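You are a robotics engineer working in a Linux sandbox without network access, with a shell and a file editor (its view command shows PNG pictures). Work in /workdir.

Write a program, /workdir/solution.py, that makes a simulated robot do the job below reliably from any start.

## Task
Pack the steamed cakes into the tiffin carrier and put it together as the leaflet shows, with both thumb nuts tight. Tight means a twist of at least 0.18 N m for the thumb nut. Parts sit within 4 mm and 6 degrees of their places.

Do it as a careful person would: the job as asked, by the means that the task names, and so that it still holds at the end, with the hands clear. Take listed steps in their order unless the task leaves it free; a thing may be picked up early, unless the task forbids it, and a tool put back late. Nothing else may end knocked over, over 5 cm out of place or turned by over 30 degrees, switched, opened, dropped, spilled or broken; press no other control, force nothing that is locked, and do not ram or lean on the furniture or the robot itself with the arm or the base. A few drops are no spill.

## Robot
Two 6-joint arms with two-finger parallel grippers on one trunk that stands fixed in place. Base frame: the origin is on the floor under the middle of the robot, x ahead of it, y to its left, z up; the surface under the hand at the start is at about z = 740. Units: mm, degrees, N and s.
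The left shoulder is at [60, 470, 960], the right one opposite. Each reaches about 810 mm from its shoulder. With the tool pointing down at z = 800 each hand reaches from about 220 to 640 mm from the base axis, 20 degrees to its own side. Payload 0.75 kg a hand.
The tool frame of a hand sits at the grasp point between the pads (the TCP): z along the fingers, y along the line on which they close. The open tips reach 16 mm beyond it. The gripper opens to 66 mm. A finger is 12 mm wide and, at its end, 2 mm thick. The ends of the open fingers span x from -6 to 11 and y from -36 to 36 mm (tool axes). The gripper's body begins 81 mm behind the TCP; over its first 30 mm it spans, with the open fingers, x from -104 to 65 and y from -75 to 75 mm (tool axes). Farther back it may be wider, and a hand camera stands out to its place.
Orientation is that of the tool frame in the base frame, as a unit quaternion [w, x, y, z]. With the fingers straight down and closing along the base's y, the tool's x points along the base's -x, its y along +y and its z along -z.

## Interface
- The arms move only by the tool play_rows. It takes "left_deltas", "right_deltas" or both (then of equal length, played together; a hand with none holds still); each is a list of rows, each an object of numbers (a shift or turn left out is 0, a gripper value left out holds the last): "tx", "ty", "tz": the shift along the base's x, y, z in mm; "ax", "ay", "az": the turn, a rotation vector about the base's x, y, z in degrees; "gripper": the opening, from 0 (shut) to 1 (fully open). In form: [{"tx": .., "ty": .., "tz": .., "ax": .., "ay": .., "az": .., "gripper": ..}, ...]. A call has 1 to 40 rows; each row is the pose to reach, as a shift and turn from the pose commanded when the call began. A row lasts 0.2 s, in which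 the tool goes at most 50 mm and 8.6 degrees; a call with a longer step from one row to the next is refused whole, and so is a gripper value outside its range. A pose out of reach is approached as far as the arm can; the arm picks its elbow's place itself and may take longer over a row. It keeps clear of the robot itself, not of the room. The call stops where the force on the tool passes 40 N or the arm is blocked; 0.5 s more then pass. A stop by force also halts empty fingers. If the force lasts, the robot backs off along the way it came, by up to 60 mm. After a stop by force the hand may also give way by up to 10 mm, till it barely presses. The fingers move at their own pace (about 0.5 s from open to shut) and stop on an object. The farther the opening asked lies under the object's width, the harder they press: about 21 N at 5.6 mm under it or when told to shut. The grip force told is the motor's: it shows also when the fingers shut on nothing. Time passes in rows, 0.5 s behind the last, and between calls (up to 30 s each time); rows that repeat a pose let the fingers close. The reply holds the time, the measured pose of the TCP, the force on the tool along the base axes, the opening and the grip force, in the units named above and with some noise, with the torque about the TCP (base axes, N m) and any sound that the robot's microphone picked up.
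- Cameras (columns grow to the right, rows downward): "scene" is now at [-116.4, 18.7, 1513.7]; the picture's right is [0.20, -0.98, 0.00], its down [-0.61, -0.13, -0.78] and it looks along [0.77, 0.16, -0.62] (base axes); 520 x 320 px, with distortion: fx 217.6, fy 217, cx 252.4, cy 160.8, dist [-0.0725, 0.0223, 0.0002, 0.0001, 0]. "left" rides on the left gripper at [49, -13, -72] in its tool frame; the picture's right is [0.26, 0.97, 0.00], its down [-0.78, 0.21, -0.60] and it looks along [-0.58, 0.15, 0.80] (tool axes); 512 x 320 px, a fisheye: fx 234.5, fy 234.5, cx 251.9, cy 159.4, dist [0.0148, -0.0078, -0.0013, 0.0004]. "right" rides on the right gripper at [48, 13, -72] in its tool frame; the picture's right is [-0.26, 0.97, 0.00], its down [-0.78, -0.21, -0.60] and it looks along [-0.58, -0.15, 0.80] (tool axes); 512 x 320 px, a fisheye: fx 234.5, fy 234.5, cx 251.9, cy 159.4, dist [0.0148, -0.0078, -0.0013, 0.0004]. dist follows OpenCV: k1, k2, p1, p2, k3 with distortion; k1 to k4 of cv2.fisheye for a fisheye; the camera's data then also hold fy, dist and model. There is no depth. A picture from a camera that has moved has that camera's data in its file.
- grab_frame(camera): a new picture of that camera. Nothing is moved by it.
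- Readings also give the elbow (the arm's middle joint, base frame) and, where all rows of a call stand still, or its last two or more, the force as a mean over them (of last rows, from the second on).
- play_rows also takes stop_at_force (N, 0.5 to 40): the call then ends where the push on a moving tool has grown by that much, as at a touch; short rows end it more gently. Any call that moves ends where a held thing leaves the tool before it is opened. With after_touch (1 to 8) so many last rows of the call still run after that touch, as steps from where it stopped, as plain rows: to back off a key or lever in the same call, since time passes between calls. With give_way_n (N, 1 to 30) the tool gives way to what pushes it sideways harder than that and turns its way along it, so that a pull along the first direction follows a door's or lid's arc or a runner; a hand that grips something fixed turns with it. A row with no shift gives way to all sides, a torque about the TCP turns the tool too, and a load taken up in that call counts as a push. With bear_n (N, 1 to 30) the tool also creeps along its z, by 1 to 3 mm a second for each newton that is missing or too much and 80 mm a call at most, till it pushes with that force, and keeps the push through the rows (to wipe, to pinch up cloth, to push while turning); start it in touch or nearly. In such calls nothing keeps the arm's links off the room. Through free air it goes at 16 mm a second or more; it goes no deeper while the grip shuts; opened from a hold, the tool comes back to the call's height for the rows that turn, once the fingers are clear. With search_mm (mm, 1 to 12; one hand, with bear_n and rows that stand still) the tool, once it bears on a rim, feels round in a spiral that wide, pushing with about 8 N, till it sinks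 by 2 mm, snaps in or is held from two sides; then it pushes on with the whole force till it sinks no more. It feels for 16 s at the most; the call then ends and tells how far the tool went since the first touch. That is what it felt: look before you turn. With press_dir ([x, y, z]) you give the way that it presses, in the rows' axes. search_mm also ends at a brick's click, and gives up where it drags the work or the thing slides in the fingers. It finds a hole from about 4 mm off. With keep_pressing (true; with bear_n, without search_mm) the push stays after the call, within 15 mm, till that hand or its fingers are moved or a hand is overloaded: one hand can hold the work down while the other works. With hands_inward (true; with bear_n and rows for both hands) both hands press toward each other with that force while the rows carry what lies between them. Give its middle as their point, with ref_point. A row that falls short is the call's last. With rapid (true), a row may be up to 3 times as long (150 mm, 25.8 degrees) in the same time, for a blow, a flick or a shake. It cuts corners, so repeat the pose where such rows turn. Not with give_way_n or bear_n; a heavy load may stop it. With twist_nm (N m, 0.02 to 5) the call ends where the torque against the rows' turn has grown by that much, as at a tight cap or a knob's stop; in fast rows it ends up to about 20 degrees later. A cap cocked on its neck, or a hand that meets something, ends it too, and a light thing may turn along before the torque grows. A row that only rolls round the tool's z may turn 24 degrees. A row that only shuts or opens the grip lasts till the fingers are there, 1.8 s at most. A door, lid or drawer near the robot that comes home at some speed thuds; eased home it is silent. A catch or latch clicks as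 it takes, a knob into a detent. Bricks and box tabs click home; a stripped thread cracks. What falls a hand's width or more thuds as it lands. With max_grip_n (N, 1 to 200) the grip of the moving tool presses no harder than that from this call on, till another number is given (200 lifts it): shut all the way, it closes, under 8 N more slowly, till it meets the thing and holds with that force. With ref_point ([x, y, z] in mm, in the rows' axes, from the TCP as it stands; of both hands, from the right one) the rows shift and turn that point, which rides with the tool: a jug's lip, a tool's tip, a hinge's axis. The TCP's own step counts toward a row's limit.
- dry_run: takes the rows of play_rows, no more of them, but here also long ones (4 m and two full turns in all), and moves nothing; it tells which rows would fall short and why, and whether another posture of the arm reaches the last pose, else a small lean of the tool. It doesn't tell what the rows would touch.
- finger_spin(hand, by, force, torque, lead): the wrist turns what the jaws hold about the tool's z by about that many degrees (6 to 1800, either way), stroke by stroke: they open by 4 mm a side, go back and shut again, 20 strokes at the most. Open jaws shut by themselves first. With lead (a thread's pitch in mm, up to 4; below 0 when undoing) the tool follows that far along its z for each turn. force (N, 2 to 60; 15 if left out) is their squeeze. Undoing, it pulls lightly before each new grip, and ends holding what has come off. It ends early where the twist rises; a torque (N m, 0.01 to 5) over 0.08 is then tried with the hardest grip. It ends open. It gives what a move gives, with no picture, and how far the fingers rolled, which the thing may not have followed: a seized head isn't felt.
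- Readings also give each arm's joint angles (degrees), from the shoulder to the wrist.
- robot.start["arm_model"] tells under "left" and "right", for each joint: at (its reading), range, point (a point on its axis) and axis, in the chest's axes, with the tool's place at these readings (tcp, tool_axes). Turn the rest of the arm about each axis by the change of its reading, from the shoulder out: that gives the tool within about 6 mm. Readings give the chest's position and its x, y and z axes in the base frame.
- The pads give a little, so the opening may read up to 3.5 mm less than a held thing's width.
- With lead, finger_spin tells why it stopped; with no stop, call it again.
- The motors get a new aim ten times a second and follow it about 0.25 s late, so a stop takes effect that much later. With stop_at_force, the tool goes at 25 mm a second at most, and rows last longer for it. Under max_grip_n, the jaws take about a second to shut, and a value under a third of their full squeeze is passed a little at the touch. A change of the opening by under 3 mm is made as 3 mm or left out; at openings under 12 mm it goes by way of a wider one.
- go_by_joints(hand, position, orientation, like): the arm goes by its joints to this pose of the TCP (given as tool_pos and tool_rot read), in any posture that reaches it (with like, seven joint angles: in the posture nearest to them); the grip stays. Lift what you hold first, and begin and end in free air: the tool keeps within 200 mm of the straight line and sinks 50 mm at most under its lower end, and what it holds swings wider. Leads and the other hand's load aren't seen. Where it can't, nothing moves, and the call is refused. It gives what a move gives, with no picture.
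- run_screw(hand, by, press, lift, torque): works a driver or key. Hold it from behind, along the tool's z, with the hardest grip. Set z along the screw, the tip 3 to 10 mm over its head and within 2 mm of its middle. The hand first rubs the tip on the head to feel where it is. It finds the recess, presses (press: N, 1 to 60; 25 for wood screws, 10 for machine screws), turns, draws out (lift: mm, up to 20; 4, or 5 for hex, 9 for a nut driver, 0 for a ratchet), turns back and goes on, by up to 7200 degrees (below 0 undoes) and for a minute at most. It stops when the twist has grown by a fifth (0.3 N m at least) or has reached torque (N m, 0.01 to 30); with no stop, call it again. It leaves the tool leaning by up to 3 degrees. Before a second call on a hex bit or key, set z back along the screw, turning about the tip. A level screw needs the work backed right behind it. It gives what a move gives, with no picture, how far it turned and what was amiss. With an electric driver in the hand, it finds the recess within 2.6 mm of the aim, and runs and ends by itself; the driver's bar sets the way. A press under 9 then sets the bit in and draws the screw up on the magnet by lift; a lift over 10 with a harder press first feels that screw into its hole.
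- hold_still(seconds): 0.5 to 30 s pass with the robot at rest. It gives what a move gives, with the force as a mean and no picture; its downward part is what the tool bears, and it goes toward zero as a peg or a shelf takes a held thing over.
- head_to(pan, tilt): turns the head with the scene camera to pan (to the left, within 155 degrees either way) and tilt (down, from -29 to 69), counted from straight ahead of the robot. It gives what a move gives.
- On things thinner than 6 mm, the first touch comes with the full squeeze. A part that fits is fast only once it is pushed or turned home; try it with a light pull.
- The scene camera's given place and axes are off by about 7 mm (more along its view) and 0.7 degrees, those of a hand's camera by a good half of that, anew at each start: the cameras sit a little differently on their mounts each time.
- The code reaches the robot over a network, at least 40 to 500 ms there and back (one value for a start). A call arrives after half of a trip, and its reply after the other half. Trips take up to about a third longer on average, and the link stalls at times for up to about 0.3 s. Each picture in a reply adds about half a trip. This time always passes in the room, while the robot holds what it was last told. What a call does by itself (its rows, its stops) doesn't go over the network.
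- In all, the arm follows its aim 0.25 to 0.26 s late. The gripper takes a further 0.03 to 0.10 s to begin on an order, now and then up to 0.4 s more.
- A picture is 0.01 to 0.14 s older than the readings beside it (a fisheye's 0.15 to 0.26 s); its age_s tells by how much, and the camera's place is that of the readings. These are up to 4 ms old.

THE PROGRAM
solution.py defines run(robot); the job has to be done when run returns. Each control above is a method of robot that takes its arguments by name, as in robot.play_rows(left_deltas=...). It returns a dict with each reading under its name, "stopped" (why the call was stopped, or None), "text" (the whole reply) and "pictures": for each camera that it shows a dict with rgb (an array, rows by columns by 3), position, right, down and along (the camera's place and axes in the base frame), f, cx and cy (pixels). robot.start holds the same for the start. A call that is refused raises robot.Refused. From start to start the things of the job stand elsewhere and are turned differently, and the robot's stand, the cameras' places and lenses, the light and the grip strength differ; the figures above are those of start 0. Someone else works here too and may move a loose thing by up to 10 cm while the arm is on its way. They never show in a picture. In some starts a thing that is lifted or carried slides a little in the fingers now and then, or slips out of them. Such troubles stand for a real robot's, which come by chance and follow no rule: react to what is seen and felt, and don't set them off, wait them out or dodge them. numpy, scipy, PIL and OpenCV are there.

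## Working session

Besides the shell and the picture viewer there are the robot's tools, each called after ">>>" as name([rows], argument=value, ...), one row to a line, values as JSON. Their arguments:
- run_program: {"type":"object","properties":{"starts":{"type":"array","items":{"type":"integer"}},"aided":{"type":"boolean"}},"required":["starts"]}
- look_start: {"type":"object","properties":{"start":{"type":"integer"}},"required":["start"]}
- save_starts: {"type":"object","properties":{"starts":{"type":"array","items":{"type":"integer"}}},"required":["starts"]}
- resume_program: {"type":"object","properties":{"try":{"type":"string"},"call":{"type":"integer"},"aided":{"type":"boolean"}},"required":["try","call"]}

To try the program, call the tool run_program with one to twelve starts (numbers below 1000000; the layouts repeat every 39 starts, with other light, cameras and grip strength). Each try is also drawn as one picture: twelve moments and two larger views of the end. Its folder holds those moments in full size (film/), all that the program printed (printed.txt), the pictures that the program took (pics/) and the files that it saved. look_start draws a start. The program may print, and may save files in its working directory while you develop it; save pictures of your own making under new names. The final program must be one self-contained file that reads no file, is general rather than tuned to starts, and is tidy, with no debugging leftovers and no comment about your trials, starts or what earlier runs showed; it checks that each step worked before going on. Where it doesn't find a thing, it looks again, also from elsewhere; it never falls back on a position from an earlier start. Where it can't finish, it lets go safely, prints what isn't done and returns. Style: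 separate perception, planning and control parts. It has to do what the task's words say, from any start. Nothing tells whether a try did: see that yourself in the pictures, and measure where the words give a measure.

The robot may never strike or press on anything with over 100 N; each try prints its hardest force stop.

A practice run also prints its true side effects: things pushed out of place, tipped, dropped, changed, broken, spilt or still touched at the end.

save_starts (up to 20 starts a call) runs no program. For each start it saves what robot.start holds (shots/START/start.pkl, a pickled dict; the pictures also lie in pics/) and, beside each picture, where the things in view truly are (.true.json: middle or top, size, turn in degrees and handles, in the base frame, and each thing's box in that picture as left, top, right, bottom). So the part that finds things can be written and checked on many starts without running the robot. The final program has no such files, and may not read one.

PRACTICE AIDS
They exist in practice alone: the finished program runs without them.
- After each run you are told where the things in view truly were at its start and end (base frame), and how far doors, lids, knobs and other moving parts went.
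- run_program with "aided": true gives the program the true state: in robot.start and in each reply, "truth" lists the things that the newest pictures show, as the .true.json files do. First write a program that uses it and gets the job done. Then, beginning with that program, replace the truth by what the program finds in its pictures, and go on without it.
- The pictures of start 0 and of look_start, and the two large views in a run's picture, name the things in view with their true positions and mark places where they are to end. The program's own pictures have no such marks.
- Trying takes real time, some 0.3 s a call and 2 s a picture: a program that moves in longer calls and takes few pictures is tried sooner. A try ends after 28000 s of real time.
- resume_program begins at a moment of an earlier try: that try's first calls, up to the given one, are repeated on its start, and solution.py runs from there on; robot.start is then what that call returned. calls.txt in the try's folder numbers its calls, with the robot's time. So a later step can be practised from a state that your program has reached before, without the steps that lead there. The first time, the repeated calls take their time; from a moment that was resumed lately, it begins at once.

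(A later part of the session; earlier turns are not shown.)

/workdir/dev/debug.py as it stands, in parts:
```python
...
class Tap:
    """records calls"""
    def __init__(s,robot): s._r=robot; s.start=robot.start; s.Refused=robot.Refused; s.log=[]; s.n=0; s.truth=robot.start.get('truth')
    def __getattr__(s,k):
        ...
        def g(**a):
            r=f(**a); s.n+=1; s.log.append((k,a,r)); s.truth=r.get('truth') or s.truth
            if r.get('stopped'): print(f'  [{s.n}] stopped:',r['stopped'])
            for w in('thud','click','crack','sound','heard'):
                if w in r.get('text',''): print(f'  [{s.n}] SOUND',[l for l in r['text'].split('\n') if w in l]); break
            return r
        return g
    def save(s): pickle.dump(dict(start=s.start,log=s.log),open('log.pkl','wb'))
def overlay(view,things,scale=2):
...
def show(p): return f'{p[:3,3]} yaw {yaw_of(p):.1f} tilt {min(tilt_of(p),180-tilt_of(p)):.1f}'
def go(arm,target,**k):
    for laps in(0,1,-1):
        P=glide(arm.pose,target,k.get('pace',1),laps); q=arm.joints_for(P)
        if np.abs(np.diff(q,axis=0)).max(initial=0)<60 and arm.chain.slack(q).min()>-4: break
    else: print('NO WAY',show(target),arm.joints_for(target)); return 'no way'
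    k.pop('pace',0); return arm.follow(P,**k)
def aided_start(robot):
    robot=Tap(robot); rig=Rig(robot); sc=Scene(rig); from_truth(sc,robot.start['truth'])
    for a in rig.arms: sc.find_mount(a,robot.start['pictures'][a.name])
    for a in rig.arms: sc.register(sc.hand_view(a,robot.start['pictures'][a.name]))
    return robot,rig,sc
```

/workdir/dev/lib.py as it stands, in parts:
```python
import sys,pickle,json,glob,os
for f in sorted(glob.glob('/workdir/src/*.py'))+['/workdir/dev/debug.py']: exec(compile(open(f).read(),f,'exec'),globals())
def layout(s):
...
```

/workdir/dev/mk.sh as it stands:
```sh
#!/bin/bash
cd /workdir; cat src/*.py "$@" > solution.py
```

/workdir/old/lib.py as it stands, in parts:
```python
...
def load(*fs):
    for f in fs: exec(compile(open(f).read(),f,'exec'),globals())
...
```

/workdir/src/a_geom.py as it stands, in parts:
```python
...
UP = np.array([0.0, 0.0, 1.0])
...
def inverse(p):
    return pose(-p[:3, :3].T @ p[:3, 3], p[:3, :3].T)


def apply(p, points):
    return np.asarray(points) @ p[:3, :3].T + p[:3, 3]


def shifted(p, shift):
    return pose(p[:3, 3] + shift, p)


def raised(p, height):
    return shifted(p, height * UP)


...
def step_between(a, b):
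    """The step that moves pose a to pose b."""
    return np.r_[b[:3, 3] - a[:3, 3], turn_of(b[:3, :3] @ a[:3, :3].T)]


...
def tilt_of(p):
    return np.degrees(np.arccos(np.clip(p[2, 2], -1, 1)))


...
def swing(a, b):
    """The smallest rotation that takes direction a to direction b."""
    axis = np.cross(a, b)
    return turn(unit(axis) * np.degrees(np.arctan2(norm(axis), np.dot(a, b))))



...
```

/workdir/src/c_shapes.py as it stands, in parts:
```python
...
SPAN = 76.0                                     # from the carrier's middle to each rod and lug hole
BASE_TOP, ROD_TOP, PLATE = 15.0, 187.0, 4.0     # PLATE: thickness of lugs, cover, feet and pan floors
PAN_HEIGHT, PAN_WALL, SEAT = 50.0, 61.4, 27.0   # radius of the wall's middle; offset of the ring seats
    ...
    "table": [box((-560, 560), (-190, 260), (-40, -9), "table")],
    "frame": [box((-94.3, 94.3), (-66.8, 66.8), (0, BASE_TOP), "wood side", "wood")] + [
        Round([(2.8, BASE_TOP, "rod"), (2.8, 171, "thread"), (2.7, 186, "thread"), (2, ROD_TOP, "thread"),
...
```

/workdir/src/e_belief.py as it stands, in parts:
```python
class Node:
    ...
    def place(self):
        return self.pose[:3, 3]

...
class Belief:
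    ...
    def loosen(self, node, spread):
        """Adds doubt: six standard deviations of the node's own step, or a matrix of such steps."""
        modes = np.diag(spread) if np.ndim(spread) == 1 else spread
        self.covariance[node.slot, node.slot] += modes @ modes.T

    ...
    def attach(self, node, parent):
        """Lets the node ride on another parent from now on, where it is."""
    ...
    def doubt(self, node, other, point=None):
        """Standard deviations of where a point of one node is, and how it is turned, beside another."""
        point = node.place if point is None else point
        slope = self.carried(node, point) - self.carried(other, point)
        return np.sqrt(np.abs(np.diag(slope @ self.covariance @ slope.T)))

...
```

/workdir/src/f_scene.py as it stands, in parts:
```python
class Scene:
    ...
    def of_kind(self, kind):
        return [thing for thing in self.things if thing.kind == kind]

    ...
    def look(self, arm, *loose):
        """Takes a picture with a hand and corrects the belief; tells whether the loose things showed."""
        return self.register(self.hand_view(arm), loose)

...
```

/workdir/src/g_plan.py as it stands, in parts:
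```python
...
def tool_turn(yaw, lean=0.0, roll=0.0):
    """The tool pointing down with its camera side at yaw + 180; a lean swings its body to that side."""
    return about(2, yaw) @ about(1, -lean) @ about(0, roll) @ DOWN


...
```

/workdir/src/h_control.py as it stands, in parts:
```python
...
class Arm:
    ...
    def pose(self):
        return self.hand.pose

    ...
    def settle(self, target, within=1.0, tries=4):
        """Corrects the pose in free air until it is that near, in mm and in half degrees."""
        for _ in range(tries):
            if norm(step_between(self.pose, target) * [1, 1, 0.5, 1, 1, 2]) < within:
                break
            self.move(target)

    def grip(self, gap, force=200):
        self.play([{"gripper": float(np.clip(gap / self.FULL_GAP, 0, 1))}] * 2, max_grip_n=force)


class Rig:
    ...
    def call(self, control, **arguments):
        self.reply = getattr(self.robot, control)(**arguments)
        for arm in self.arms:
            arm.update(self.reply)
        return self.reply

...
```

```bash
cd /workdir; sed -i 's/BASE_TOP, ROD_TOP, PLATE = 15.0,/BASE_TOP, ROD_TOP, PLATE = 16.0,/; s/(-66.8, 66.8), (0, BASE_TOP)/(-66.8, 66.8), (0, BASE_TOP - 0.6)/' src/c_shapes.py
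python - <<'E'
s=open('dev/debug.py').read()
s=s.replace("r=f(**a); s.n+=1;","t0=time.time(); r=f(**a); s.n+=1; s.times.append((k,len(a.get('left_deltas',a.get('right_deltas',[]))),time.time()-t0,r.get('time_s')));").replace("s.log=[];","s.log=[]; s.times=[];").replace("log=s.log)","log=s.log,times=s.times)")
open('dev/debug.py','w').write(s)
E
cat > dev/x3.py <<'E'
def run(robot):
    t0=time.time(); robot,rig,sc=aided_start(robot); L,R=rig.arms
    try: body(robot,rig,sc,L,R)
    finally: robot.save(); print('real',time.time()-t0)
def brief(r): return ' | '.join(l for l in r['text'].split('\n') if not l.startswith(('right_','chest','head','left_elbow','left_joint','truth')))[:700]
def body(robot,rig,sc,L,R):
    fr=sc.of_kind('frame')[0]; nut=min(sc.of_kind('nut'),key=lambda n:n.place[1])
    go(R,pose((300,-300,1000),tool_turn(0)))
    for p,y,l in(((330,330,1000),0,0),((420,400,1000),-100,-10)):
        t=pose(p,tool_turn(y,l)); go(L,t); sc.look(L)
    G=lambda:pose(nut.place+[1,0,20],tool_turn(0))
    go(L,raised(G(),150),gap=45); go(L,raised(G(),40)); sc.belief.loosen(nut,[3,3,0,0,0,0]); sc.look(L,nut)
    go(L,raised(G(),12)); L.settle(raised(G(),12)); t=G(); go(L,t,pace=.4); L.settle(t,1.5); print('err',step_between(t,L.pose))
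    L.grip(0); print('gap',L.gap); sc.belief.attach(nut,L.hand); l0=nut.local
    go(L,raised(L.pose,60)); sc.belief.loosen(nut,[1.5,1.5,1.5,2,2,0]); sc.look(L,nut); print('in hand',nut.local[:3,3],nut.local[:3,2]*57)
    go(L,raised(L.pose,160))
    def goal(z):
        p=pose(apply(fr.pose,[-SPAN,0,ROD_TOP+z]),swing(nut.pose[:3,2],UP)@nut.pose[:3,:3]); return p@inverse(nut.local)
    def report(): print('nut',nut.place-apply(fr.pose,[-SPAN,0,ROD_TOP]),sc.belief.doubt(nut,fr)[:3],'tilt',round(tilt_of(nut.pose),1),rig.reply['left_ft_force'],L.gap)
    go(L,goal(40))
    for z in(12,4):
        t=goal(z); go(L,t,pace=.5); L.settle(t,.8,4); sc.belief.loosen(nut,[.1,.1,.1,.2,.2,0]); sc.look(L,nut); report()
    L.settle(goal(3),.6,5); report()
    go(L,goal(-5),pace=.1); sc.belief.loosen(nut,[.5,.5,2,1,1,0]); sc.look(L,nut); report()
    sc.belief.attach(nut,fr)
    for by in (180,720):
        r=rig.call('finger_spin',hand='left',by=by,lead=1.0,force=15); print(brief(r))
        sc.belief.loosen(nut,[.5,.5,2,1,1,0]); sc.look(L,nut); report()
    go(L,raised(L.pose,40),gap=66); sc.look(L,nut); report()
    # drag by pressing on the base
    p=apply(fr.pose,[0,-45,BASE_TOP]); T=tool_turn(0,10); t=pose(p-16*T[:,2],T)
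    go(L,shifted(L.pose,[-110,-70,0])); go(L,shifted(t,[-30,0,170])); go(L,raised(t,10)); L.settle(raised(t,5),2)
    for dz in(-8,-6):
        go(L,raised(L.pose,dz),pace=.1); print('press',L.pose[:3,3]-t[:3,3],rig.reply['left_ft_force'])
    for i in range(2):
        go(L,shifted(L.pose,[-10,0,0]),pace=.1); print('drag',L.pose[:3,3]-t[:3,3],rig.reply['left_ft_force'])
    go(L,raised(L.pose,40)); sc.belief.loosen(fr,[10,5,0,0,0,3]); sc.look(L,fr); print(show(fr.pose))
E
dev/mk.sh dev/debug.py dev/x3.py
```

```text
(no output)
```

>>> run_program(starts=[14], aided=true)

```text
start 14: the program ran to its end; ended at 153 s after 47 calls; force stops 0; side effects: none; picture: runs/009_start14/film.png
truly, at the start (base frame, mm): tiffin frame middle [500.0, 285.0, 842.0], turned -90.0 degrees; green tiffin pan middle [525.0, 503.0, 774.0], turned -90.0 degrees; green steamed cake middle [438.0, 718.0, 764.0], turned 109.0 degrees; green steamed cake middle [429.0, -130.0, 768.0], turned 22.0 degrees; yellow tiffin pan middle [525.0, 67.0, 774.0], turned -90.0 degrees; brown steamed cake middle [466.0, 630.0, 768.0], turned 176.0 degrees; brown steamed cake middle [554.0, -115.0, 768.0], turned -143.0 degrees; pink tiffin pan middle [367.0, 503.0, 774.0], turned -90.0 degrees; pink steamed cake middle [544.0, 688.0, 768.0], turned -64.0 degrees; pink steamed cake middle [360.0, -80.0, 768.0], turned -90.0 degrees; tiffin cover middle [367.0, 67.0, 760.0], turned -90.0 degrees; carrying handle middle [387.0, 285.0, 778.0], turned -90.0 degrees; thumb nut middle [288.0, 370.0, 756.0], turned -135.0 degrees; thumb nut middle [311.0, 219.0, 756.0], turned 51.0 degrees; black work board middle [445.0, 285.0, 744.0], turned -90.0 degrees; leaflet middle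 [743.0, 376.0, 873.0], turned -89.0 degrees
truly, at the end (base frame, mm): tiffin frame middle [501.0, 287.0, 842.0], turned -91.0 degrees; green tiffin pan middle [525.0, 503.0, 774.0], turned -90.0 degrees; green steamed cake middle [438.0, 718.0, 764.0], turned 108.0 degrees; green steamed cake middle [429.0, -130.0, 768.0], turned 22.0 degrees; yellow tiffin pan middle [525.0, 67.0, 774.0], turned -90.0 degrees; brown steamed cake middle [466.0, 630.0, 768.0], turned 176.0 degrees; brown steamed cake middle [554.0, -115.0, 768.0], turned -144.0 degrees; pink tiffin pan middle [367.0, 503.0, 774.0], turned -90.0 degrees; pink steamed cake middle [544.0, 688.0, 768.0], turned -64.0 degrees; pink steamed cake middle [360.0, -80.0, 768.0], turned -90.0 degrees; tiffin cover middle [367.0, 67.0, 760.0], turned -90.0 degrees; carrying handle middle [387.0, 285.0, 778.0], turned -90.0 degrees; thumb nut middle [288.0, 370.0, 756.0], turned -135.0 degrees; black work board middle [445.0, 285.0, 744.0], turned -90.0 degrees; prayer mat middle [470.0, -295.0, 742.0], its own corners [[292.0, -177.0, 741.0], [292.0, -416.0, 741.0], [649.0, -419.0, 741.0], [649.0, -171.0, 741.0]], 100% lying open; leaflet middle [743.0, 376.0, 873.0], turned -89.0 degrees
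  [0] look 0.4s [] 
  [0] look 0.3s [] 
  [3] look 0.2s [] 
  [5] look 0.5s [] BAD [('green cake', 42, 0.33)]
  [8] look 0.2s [('nut', 90, 0.97)] BAD [('board', 312, 0.48)]
err [ 0.2 -1.   0.5 -0.1  0.1 -0.2]
gap 24.6
  [14] look 0.3s [('nut', 61, 1.0)] BAD [('board', 299, 0.34)]
in hand [ 0.5  0.2 19.4] [  0.   -0.3 -57. ]
  [22] look 0.2s [('nut', 55, 0.85)] 
nut [ 0.5  1.6 10.7] [0.4 0.3 0.4] tilt 0.2 [4.0, -1.2, 0.7] 24.6
  [28] look 0.2s [('nut', 61, 0.97)] 
nut [-1.8 -1.1  1.8] [0.3 0.2 0.3] tilt 0.4 [-4.8, 1.3, -2.1] 24.6
nut [0.4 0.3 2.8] [0.3 0.3 0.3] tilt 0.3 [-2.0, 0.7, -2.6] 24.6
  [31] look 0.2s [('nut', 61, 0.9)] 
nut [ 1.  -0.3 -0.9] [0.4 0.3 0.4] tilt 0.7 [1.8, 0.3, 1.3] 24.6
time_s: 64.3 | left_tool_pos: [501.9, 361.4, 946.2] | left_tool_rot: [-0.006, 0.557, 0.83, -0.002] | left_ft_force: [-2.9, 0.4, -0.9] | left_mean force: [-4.18, 0.97, -1.02] | left_torque: [0.08, 0.03, 0.09] | left_finger_gap: 39.7 | left_grip_force: 0.0 | fingers rolled: 180.0 | strokes: 3
  [33] look 0.2s [('nut', 104, 0.75)] 
nut [ 0.6 -0.4 -5.6] [0.3 0.4 0.6] tilt 0.7 [-2.9, 0.4, -0.9] 39.7
time_s: 130.0 | left_tool_pos: [501.1, 362.0, 939.2] | left_tool_rot: [-0.007, 0.819, 0.573, -0.007] | left_ft_force: [-0.6, 0.0, 1.5] | left_mean force: [-0.22, -0.28, 1.55] | left_torque: [-0.03, 0.09, 0.02] | left_finger_gap: 65.9 | left_grip_force: 0.1 | fingers rolled: 341.0 | strokes: 5
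  [35] look 0.4s [('nut', 105, 0.92)] BAD [('green cake', 43, 0.3)]
nut [ 0.4  1.4 -7.8] [0.2 0.4 0.4] tilt 1.4 [-0.6, 0.0, 1.5] 65.9
  [37] look 0.3s [('nut', 98, 1.0)] BAD [('green cake', 43, 0.35)]
nut [ 0.5  1.7 -7.7] [0.2 0.3 0.4] tilt 1.2 [8.6, -2.0, -0.9] 65.9
press [0.4 0.5 4.5] [-7.2, 3.5, 15.3]
press [1.2 0.5 4.3] [-10.1, 4.6, 23.7]
drag [0.  0.5 4.9] [3.3, -0.6, 15.6]
drag [-5.2  0.5  5.4] [6.9, -0.8, 11.7]
  [47] look 0.4s [('frame', 310, 0.59)] BAD [('green pan', 29, 0.45)]
[500.9 287.5 749. ] yaw -90.9 tilt 0.0
real 185.24124002456665
```

```bash
cd /workdir; head -32 runs/009*/printed.txt; python - <<'E'
import pickle,numpy as np
d=pickle.load(open('runs/009_start14/log.pkl','rb'))
print([(k[:4],n,round(t,1),s) for k,n,t,s in d['times']])
E
```

```text
  [0] look 0.4s [] 
  [0] look 0.3s [] 
  [3] look 0.2s [] 
  [5] look 0.5s [] BAD [('green cake', 42, 0.33)]
  [8] look 0.2s [('nut', 90, 0.97)] BAD [('board', 312, 0.48)]
err [ 0.2 -1.   0.5 -0.1  0.1 -0.2]
gap 24.6
  [14] look 0.3s [('nut', 61, 1.0)] BAD [('board', 299, 0.34)]
in hand [ 0.5  0.2 19.4] [  0.   -0.3 -57. ]
  [22] look 0.2s [('nut', 55, 0.85)] 
nut [ 0.5  1.6 10.7] [0.4 0.3 0.4] tilt 0.2 [4.0, -1.2, 0.7] 24.6
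  [28] look 0.2s [('nut', 61, 0.97)] 
nut [-1.8 -1.1  1.8] [0.3 0.2 0.3] tilt 0.4 [-4.8, 1.3, -2.1] 24.6
nut [0.4 0.3 2.8] [0.3 0.3 0.3] tilt 0.3 [-2.0, 0.7, -2.6] 24.6
  [31] look 0.2s [('nut', 61, 0.9)] 
nut [ 1.  -0.3 -0.9] [0.4 0.3 0.4] tilt 0.7 [1.8, 0.3, 1.3] 24.6
time_s: 64.3 | left_tool_pos: [501.9, 361.4, 946.2] | left_tool_rot: [-0.006, 0.557, 0.83, -0.002] | left_ft_force: [-2.9, 0.4, -0.9] | left_mean force: [-4.18, 0.97, -1.02] | left_torque: [0.08, 0.03, 0.09] | left_finger_gap: 39.7 | left_grip_force: 0.0 | fingers rolled: 180.0 | strokes: 3
  [33] look 0.2s [('nut', 104, 0.75)] 
nut [ 0.6 -0.4 -5.6] [0.3 0.4 0.6] tilt 0.7 [-2.9, 0.4, -0.9] 39.7
time_s: 130.0 | left_tool_pos: [501.1, 362.0, 939.2] | left_tool_rot: [-0.007, 0.819, 0.573, -0.007] | left_ft_force: [-0.6, 0.0, 1.5] | left_mean force: [-0.22, -0.28, 1.55] | left_torque: [-0.03, 0.09, 0.02] | left_finger_gap: 65.9 | left_grip_force: 0.1 | fingers rolled: 341.0 | strokes: 5
  [35] look 0.4s [('nut', 105, 0.92)] BAD [('green cake', 43, 0.3)]
nut [ 0.4  1.4 -7.8] [0.2 0.4 0.4] tilt 1.4 [-0.6, 0.0, 1.5] 65.9
  [37] look 0.3s [('nut', 98, 1.0)] BAD [('green cake', 43, 0.35)]
nut [ 0.5  1.7 -7.7] [0.2 0.3 0.4] tilt 1.2 [8.6, -2.0, -0.9] 65.9
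press [0.4 0.5 4.5] [-7.2, 3.5, 15.3]
press [1.2 0.5 4.3] [-10.1, 4.6, 23.7]
drag [0.  0.5 4.9] [3.3, -0.6, 15.6]
drag [-5.2  0.5  5.4] [6.9, -0.8, 11.7]
  [47] look 0.4s [('frame', 310, 0.59)] BAD [('green pan', 29, 0.45)]
[500.9 287.5 749. ] yaw -90.9 tilt 0.0
real 185.24124002456665
[('play', 11, 2.2, 3.7), ('play', 6, 1.1, 5.5), ('grab', 0, 1.6, None), ('play', 19, 2.7, 10.3), ('grab', 0, 1.8, None), ('play', 19, 2.9, 15.3), ('play', 7, 1.8, 17.3), ('grab', 0, 1.3, None), ('play', 3, 1.2, 18.9), ('play', 3, 1.0, 20.2), ('play', 3, 1.0, 21.4), ('play', 2, 2.8, 22.6), ('play', 6, 2.2, 24.4), ('grab', 0, 1.3, None), ('play', 9, 2.4, 27.2), ('play', 10, 2.9, 29.9), ('play', 6, 1.9, 31.7), ('play', 3, 1.7, 32.9), ('play', 3, 1.8, 34.1), ('play', 3, 1.6, 35.3), ('play', 3, 1.4, 36.5), ('grab', 0, 1.4, None), ('play', 3, 1.5, 38.1), ('play', 3, 2.3, 39.3), ('play', 3, 1.4, 40.5), ('play', 3, 1.3, 41.7), ('play', 3, 1.3, 42.9), ('grab', 0, 1.3, None), ('play', 3, 1.6, 44.5), ('play', 6, 3.0, 46.3), ('grab', 0, 1.2, None), ('fing', 0, 25.2, 64.3), ('grab', 0, 1.7, None), ('fing', 0, 74.1, 130.0), ('grab', 0, 1.6, None), ('play', 4, 1.5, 132.1), ('grab', 0, 1.4, None), ('play', 8, 1.5, 134.8), ('play', 21, 2.6, 139.6), ('play', 9, 2.0, 142.0), ('play', 3, 1.1, 143.2), ('play', 7, 2.4, 145.2), ('play', 6, 2.1, 147.1), ('play', 7, 3.9, 149.1), ('play', 7, 2.7, 151.1), ('play', 4, 1.5, 152.5), ('grab', 0, 1.1, None)]
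```

```bash
cd /workdir && ls && wc -l src/*.py dev/*.py && cat src/a_geom.py src/b_solids.py src/c_shapes.py
```

```text
dev
old
pics
runs
shots
solution.py
src
start0
v
  169 src/a_geom.py
  120 src/b_solids.py
   68 src/c_shapes.py
  187 src/d_view.py
  213 src/e_belief.py
   65 src/f_scene.py
   26 src/g_plan.py
  110 src/h_control.py
   53 dev/ba.py
   60 dev/base.py
   55 dev/debug.py
   41 dev/fitfinger.py
   52 dev/fitfinger2.py
   16 dev/jr.py
   30 dev/kin.py
   28 dev/lay.py
   34 dev/learncol.py
   11 dev/lib.py
   11 dev/mont.py
    9 dev/om.py
   44 dev/shapes0.py
   10 dev/t1.py
   11 dev/t2.py
    7 dev/t3.py
    7 dev/up.py
   25 dev/x1.py
   36 dev/x2.py
   37 dev/x3.py
 1535 total
"""Packs six steamed cakes into a tiffin carrier and assembles it as its leaflet shows.

Units are mm, degrees, N and s; a pose is a 4 x 4 matrix in the robot's base frame.
The parts, in order: geometry, shapes, perception, planning, control, the job.
"""
import itertools

import cv2
import numpy as np
from scipy.spatial import ConvexHull, cKDTree
from scipy.spatial.transform import Rotation

# ======================================================================================
# Geometry
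# ======================================================================================

UP = np.array([0.0, 0.0, 1.0])
norm = np.linalg.norm


def unit(v):
    v = np.asarray(v, float)
    return v / np.maximum(norm(v, axis=-1, keepdims=True), 1e-12)


def turn(vector):
    """Rotation matrix of a rotation vector."""
    return Rotation.from_rotvec(np.radians(vector)).as_matrix()


def turn_of(matrix):
    """Rotation vector of a rotation matrix or pose."""
    return np.degrees(Rotation.from_matrix(matrix[:3, :3]).as_rotvec())


def about(axis, angle):
    """Rotation matrices about the x, y or z axis (0, 1 or 2), for one angle or an array of them."""
    c, s = np.cos(np.radians(angle)), np.sin(np.radians(angle))
    i, j = (axis + 1) % 3, (axis + 2) % 3
    result = np.zeros(np.shape(angle) + (3, 3))
    result[..., axis, axis] = 1
    result[..., i, i], result[..., i, j], result[..., j, i], result[..., j, j] = c, -s, s, c
    return result


def pose(position=(0, 0, 0), rotation=None):
    result = np.eye(4)
    result[:3, 3] = position
    if rotation is not None:
        result[:3, :3] = rotation[:3, :3]
    return result


def flat_pose(x, y, z, yaw=0.0):
    return pose((x, y, z), about(2, yaw))


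def inverse(p):
    return pose(-p[:3, :3].T @ p[:3, 3], p[:3, :3].T)


def apply(p, points):
    return np.asarray(points) @ p[:3, :3].T + p[:3, 3]


def shifted(p, shift):
    return pose(p[:3, 3] + shift, p)


def raised(p, height):
    return shifted(p, height * UP)


def moved(p, step):
    """The pose shifted by step[:3] and turned about its own origin by step[3:]."""
    return pose(p[:3, 3] + step[:3], turn(step[3:]) @ p[:3, :3])


def step_between(a, b):
    """The step that moves pose a to pose b."""
    return np.r_[b[:3, 3] - a[:3, 3], turn_of(b[:3, :3] @ a[:3, :3].T)]


def yaw_of(p):
    return np.degrees(np.arctan2(p[1, 0], p[0, 0]))


def tilt_of(p):
    return np.degrees(np.arccos(np.clip(p[2, 2], -1, 1)))


def wrap(angle, period=360.0):
    return (angle + period / 2) % period - period / 2


def heading(angle):
    return about(2, angle)[..., 0]


def bearing(vector):
    return np.degrees(np.arctan2(vector[1], vector[0]))


def swing(a, b):
    """The smallest rotation that takes direction a to direction b."""
    axis = np.cross(a, b)
    return turn(unit(axis) * np.degrees(np.arctan2(norm(axis), np.dot(a, b))))



def carry_matrix(lever):
    """Maps a small step of a body at one point to its step at a point that far off."""
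    result = np.eye(6)
    result[:3, 3:] = np.radians(np.cross(lever, np.eye(3)))
    return result


def root_of(covariance):
    """Columns whose outer products sum to the covariance."""
    values, vectors = np.linalg.eigh(covariance)
    return (vectors * np.sqrt(np.abs(values)))[:, values > 1e-8]


class Chain:
    """Kinematics of one arm. Its joints: waist, shoulder, elbow, forearm roll, wrist and tool roll."""

    UPPER_ARM, FOREARM, HAND = np.array([59.55, 0.0, 300.0]), 300.0, 199.8
    LOW = np.array([-120, -60, 31, -120, 14, -168])
    HIGH = np.array([120, 66, 160, 120, 122, 168])

    def __init__(self, shoulder):
        self.shoulder = np.asarray(shoulder, float)
        self.sign = -np.sign(self.shoulder[1]) * np.array([1, 0, 0, 1, 0, 1]) + [0, 1, 1, 0, 1, 0]

    def links(self, joints):
        """The rotation after each joint, and the places of the elbow, the wrist and the TCP."""
        turns = list(itertools.accumulate(map(about, (2, 1, 1, 2, 1, 2), self.sign * joints), np.matmul))
        elbow = self.shoulder + turns[1] @ self.UPPER_ARM
        wrist = elbow + self.FOREARM * turns[2][:, 2]
        return turns, elbow, wrist, wrist + self.HAND * turns[5][:, 2]

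    def tool(self, joints):
        turns, _, _, tcp = self.links(joints)
        return pose(tcp, turns[5])

    def jacobian(self, joints):
        turns, elbow, wrist, tcp = self.links(joints)
        axes = self.sign[:, None] * [t[:, k] for t, k in zip(turns, (2, 1, 1, 2, 1, 2))]
        levers = tcp - [self.shoulder, self.shoulder, elbow, wrist, wrist, wrist]
        return np.hstack([np.radians(np.cross(axes, levers)), axes]).T

    def joints(self, tool):
        """Joint angles for one pose or an array of poses; the arm is straight for one out of reach."""
        x, y, z = np.moveaxis(tool[..., :3, 3] - self.HAND * tool[..., :3, 2] - self.shoulder, -1, 0)
        upper, kink = norm(self.UPPER_ARM), np.arctan2(self.UPPER_ARM[0], self.UPPER_ARM[2])
        bend = np.arccos(np.clip((x * x + y * y + z * z - upper ** 2 - self.FOREARM ** 2)
                                 / (2 * upper * self.FOREARM), -1, 1))
        lift = np.arctan2(np.hypot(x, y), z) - np.arctan2(self.FOREARM * np.sin(bend),
                                                          upper + self.FOREARM * np.cos(bend))
        waist, shoulder, elbow = np.degrees([np.arctan2(y, x), lift - kink, bend + kink])
        rest = about(1, -shoulder - elbow) @ about(2, -waist) @ tool[..., :3, :3]
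        wrist = np.degrees([np.arctan2(rest[..., 1, 2], rest[..., 0, 2]), np.arccos(np.clip(rest[..., 2, 2], -1, 1)),
                            np.arctan2(rest[..., 2, 1], -rest[..., 2, 0])])
        return np.stack([waist, shoulder, elbow, *wrist], -1) * self.sign

    def slack(self, joints):
        """How far the joints are from the nearest end of their working ranges."""
        return np.minimum(joints - self.LOW, self.HIGH - joints).min(-1)

# ======================================================================================
# Shapes: the solids that the things and the fingers are made of
# ======================================================================================

SAMPLE_MM = 1.5


def line_samples(a, b):
    count = max(3, int(norm(b - a) / SAMPLE_MM + 0.37))
    along = (np.arange(count)[:, None] + 0.5) / count
    return a + along * (b - a), np.tile((b - a) / count, (count, 1))


class Block:
    """A convex solid given by its corners; its top may be of another material than its sides."""

    def __init__(self, corners, material, top=None):
        self.corners = np.array(corners, float)
        self.hull = ConvexHull(self.corners)
        self.planes = np.unique(self.hull.equations.round(6), axis=0)
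        self.materials = np.where(self.planes[:, 2] > 0.9, MATERIAL[top or material], MATERIAL[material])
        self.centre = self.corners.mean(0)
        self.reach = norm(self.corners - self.centre, axis=1).max()
        on = np.abs(self.corners @ self.planes[:, :3].T + self.planes[:, 3]) < 1e-2
        pairs = itertools.combinations(range(len(self.corners)), 2)
        lines = [line_samples(*self.corners[[i, j]]) for i, j in pairs if (on[i] & on[j]).sum() >= 2]
        self.samples = tuple(np.vstack(part) for part in zip(*lines))

    def edges(self, eye):
        """Points on the edges that may show from the eye, and the steps between them."""
        return self.samples

    def cast(self, eye, rays):
        """Distance to the first hit of each ray (inf for none) and the material there."""
        height = self.planes[:, :3] @ eye + self.planes[:, 3]
        slope = rays @ self.planes[:, :3].T
        cross = -height / np.where(slope == 0, 1e-12, slope)
        entries = np.where(slope < 0, cross, -np.inf)
        enter, leave = entries.max(1), np.where(slope >= 0, cross, np.inf).min(1)
        return np.where((enter < leave) & (enter > 0), enter, np.inf), self.materials[entries.argmax(1)]

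    def skin(self, spacing):
        """Points all over the surface."""
        parts = []
        for a, b, c in self.corners[self.hull.simplices]:
            count = int(max(norm(b - a), norm(c - a), norm(c - b)) / spacing) + 1
            shares = np.array([(i, j) for i in range(count + 1) for j in range(count + 1 - i)]) / count
            parts.append(a + shares @ [b - a, c - a])
        return np.vstack(parts)


def box(xs, ys, zs, material, top=None):
    return Block(list(itertools.product(xs, ys, zs)), material, top)


class Round:
    """A solid of revolution about an upright axis at (x, 0).

    Each profile entry is (radius, z, material of the surface up to the next entry).
    """

    def __init__(self, profile, x=0.0):
        self.axis = np.array([x, 0.0, 0.0])
        self.r, self.z = np.array([entry[:2] for entry in profile], float).T
        self.materials = np.array([MATERIAL[entry[2]] for entry in profile[:-1]])
        self.centre = self.axis + UP * (self.z.min() + self.z.max()) / 2
        self.reach = np.hypot(self.r.max(), np.ptp(self.z) / 2)
        circles = [self.circle(r, z) for r, z in zip(self.r, self.z) if r > 0]
        self.samples = tuple(np.vstack(part) for part in zip(*circles))

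    def circle(self, radius, z):
        count = max(16, int(2 * np.pi * radius / SAMPLE_MM + 0.37))
        angle = np.arange(count) * 2 * np.pi / count
        out = np.c_[np.cos(angle), np.sin(angle), np.zeros(count)]
        return self.axis + radius * out + z * UP, np.cross(UP, out) * 2 * np.pi * radius / count

    def edges(self, eye):
        """The circles of the profile and the outlines of the slanted surfaces."""
        eye = eye - self.axis
        parts = [self.samples]
        for r0, r1, z0, z1 in zip(self.r, self.r[1:], self.z, self.z[1:]):
            if z1 - z0 < 1:
                continue
            cosine = (r0 + (r1 - r0) / (z1 - z0) * (eye[2] - z0)) / max(norm(eye[:2]), 1e-6)
            for side in (-1, 1) if abs(cosine) < 1 else ():
                out = heading(bearing(eye) + side * np.degrees(np.arccos(cosine)))
                parts.append(line_samples(self.axis + r0 * out + z0 * UP, self.axis + r1 * out + z1 * UP))
        return tuple(np.vstack(part) for part in zip(*parts))

    def cast(self, eye, rays):
        eye = eye - self.axis
        r0, z0, dr, dz = self.r[:-1], self.z[:-1], np.diff(self.r), np.diff(self.z)
        across, rise = rays[:, :2] @ eye[:2], rays[:, 2:]
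        spread, offset = (rays[:, :2] ** 2).sum(1)[:, None], eye[:2] @ eye[:2]
        with np.errstate(all="ignore"):
            slope = dr / dz
            radius = r0 + slope * (eye[2] - z0)
            a, b = spread - (slope * rise) ** 2, across[:, None] - radius * slope * rise
            root = np.sqrt(b * b - a * (offset - radius ** 2))
            hits = np.stack([(-b - root) / a, (-b + root) / a])
            along = (eye[2] + hits * rise - z0) / dz
            level = (z0 - eye[2]) / rise
            level_along = (np.sqrt(offset + 2 * level * across[:, None] + level ** 2 * spread) - r0) / dr
            hits, along = np.where(dz == 0, level, hits), np.where(dz == 0, level_along, along)
            hits = np.where((along >= 0) & (along <= 1) & (hits > 0), hits, np.inf).min(0)
        return hits.min(1), self.materials[hits.argmin(1)]

    def skin(self, spacing):
        parts = []
        for a, b in zip(zip(self.r, self.z), zip(self.r[1:], self.z[1:])):
            levels = np.linspace(a, b, int(np.hypot(b[0] - a[0], b[1] - a[1]) / spacing) + 2)
            parts += [self.circle(radius, z)[0] for radius, z in levels]
        return np.vstack(parts)


def skin_of(solids, spacing):
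    """Points on the surface of some solids, about that far apart."""
    points = np.vstack([solid.skin(spacing) for solid in solids])
    return points[np.unique(np.rint(points / spacing), axis=0, return_index=True)[1]]


# Red, green and blue beside a work board of grey 80, and how much the brightness varies.
COLOURS = {
    "unknown": (150, 150, 150, 0.5), "robot": (35, 35, 35, 0.3),
    "board": (80, 80, 80, 0.1), "board side": (35, 35, 35, 0.4), "table": (156, 129, 99, 0.1),
    "wood": (143, 101, 68, 0.15), "wood side": (56, 38, 26, 0.2),
    "knob": (134, 96, 67, 0.1), "knob side": (100, 69, 44, 0.15),
    "steel": (169, 169, 167, 0.2), "steel side": (30, 30, 30, 0.6), "hole": (50, 50, 48, 0.5),
    "rod": (80, 68, 58, 0.4), "thread": (171, 173, 169, 0.15),
    "rim": (100, 110, 125, 0.25), "rim side": (28, 33, 50, 0.4), "enamel": (150, 146, 131, 0.15),
    "cover": (192, 193, 189, 0.15), "cover side": (125, 120, 105, 0.2),
    "ring": (175, 148, 80, 0.2), "ring side": (76, 65, 38, 0.2),
    "brass": (165, 131, 48, 0.25), "brass side": (48, 35, 9, 0.25), "cup": (106, 102, 93, 0.15),
    "green pan": (28, 68, 45, 0.15), "yellow pan": (112, 92, 34, 0.15), "pink pan": (116, 72, 77, 0.15),
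    "green cake": (122, 168, 87, 0.1), "brown cake": (94, 66, 51, 0.1), "pink cake": (183, 135, 151, 0.1)}
MATERIAL = {name: index for index, name in enumerate(COLOURS)}

TABLE_Z, BOARD_Z, BOARD_HALF = 740.0, 749.0, np.array([420.0, 160.0])
SPAN = 76.0                                     # from the carrier's middle to each rod and lug hole
BASE_TOP, ROD_TOP, PLATE = 16.0, 187.0, 4.0     # PLATE: thickness of lugs, cover, feet and pan floors
PAN_HEIGHT, PAN_WALL, SEAT = 50.0, 61.4, 27.0   # radius of the wall's middle; offset of the ring seats
NUT_HEIGHT, CAKE_HEIGHT = 15.0, 38.0
SIDES = (-1, 1)


def lugs(inner, top):
    plates = [box((s * inner, s * 87), (-11, 11), (top - PLATE, top - 0.1), "steel side", "steel") for s in SIDES]
    return plates + [Round([(4.2, top, "hole"), (0, top, None)], s * SPAN) for s in SIDES]


def pan_solids(colour):
    body = Round([(0, 0, colour), (61.6, 0, colour), (63.3, 47.4, "rim side"), (63.3, PAN_HEIGHT, "rim"),
                  (59.5, PAN_HEIGHT, "enamel"), (59.5, PLATE, "enamel"), (0, PLATE, None)])
    ring = [(23.6, PLATE, "ring side"), (23.6, 11, "ring"), (20, 11, "ring side"), (20, PLATE, None)]
    return [body] + [Round(ring, s * SEAT) for s in SIDES] + lugs(62.6, PAN_HEIGHT)


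def cake_solids(colour):
    return [Round([(0, 0, "cup"), (17.4, 0, "cup"), (20.9, 22.7, colour), (21.7, 25.2, colour),
                   (20.3, 32.6, colour), (16.7, 36.6, colour), (0, CAKE_HEIGHT, None)])]


def gripper_solids(gap):
    """The two fingers, three pieces each, in the tool frame."""
    blade = [(8.4, -0.3, 16), (-1.6, -0.3, 16), (8.4, 0.5, 16), (-1.6, 0.5, 16), (-8.4, 9.3, -11.3),
             (19.9, 16.8, -32.8), (-6.7, 0.9, 1), (23.1, 20.5, -49.4), (23.1, 5.1, -49.4),
             (-25.1, 18.5, -57.2), (-25.1, 5.7, -57.2)]
    knuckle = [(17.9 + 10.1 * x, y, -51 + 10.1 * z) for x, z, _ in heading(np.arange(0, 360, 30)) for y in (6.9, 22.5)]
    root = list(itertools.product((-18.6, 21.2), (6.8, 22), (-85, -60.7)))
    return [Block((np.array(piece) + [0, gap / 2, 0]) * [1, s, 1], "robot")
            for s in SIDES for piece in (blade, knuckle, root)]


SOLIDS = {
    "board": [box((-420, 420), (-160, 160), (-9, 0), "board side", "board")],
    "table": [box((-560, 560), (-190, 260), (-40, -9), "table")],
    "frame": [box((-94.3, 94.3), (-66.8, 66.8), (0, BASE_TOP - 0.6), "wood side", "wood")] + [
        Round([(2.8, BASE_TOP, "rod"), (2.8, 171, "thread"), (2.7, 186, "thread"), (2, ROD_TOP, "thread"),
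               (0, ROD_TOP, None)], s * SPAN) for s in SIDES],
    "cover": [Round([(0, 0, "cover"), (63.5, 0, "cover side"), (63.5, PLATE, "cover"), (10.3, PLATE, "knob side"),
                     (10.3, 22, "knob"), (0, 22, None)])] + lugs(62.6, PLATE),
    "handle": [box((-38, 38), (-8.2, 8.2), (43.8, 58), "knob side", "knob")] + lugs(35.2, PLATE) + [
        box((s * 35.5, s * 37.5), (-7.8, 7.8), (3, 46), "unknown") for s in SIDES],
    "nut": [Round([(0, 4, "brass side"), (12.8, 4, "brass side"), (12.8, NUT_HEIGHT, "brass"),
                   (3, NUT_HEIGHT, "hole"), (0, NUT_HEIGHT, None)])],
    **{kind: pan_solids(kind) for kind in ("green pan", "yellow pan", "pink pan")},
    **{kind: cake_solids(kind) for kind in ("green cake", "brown cake", "pink cake")}}
```

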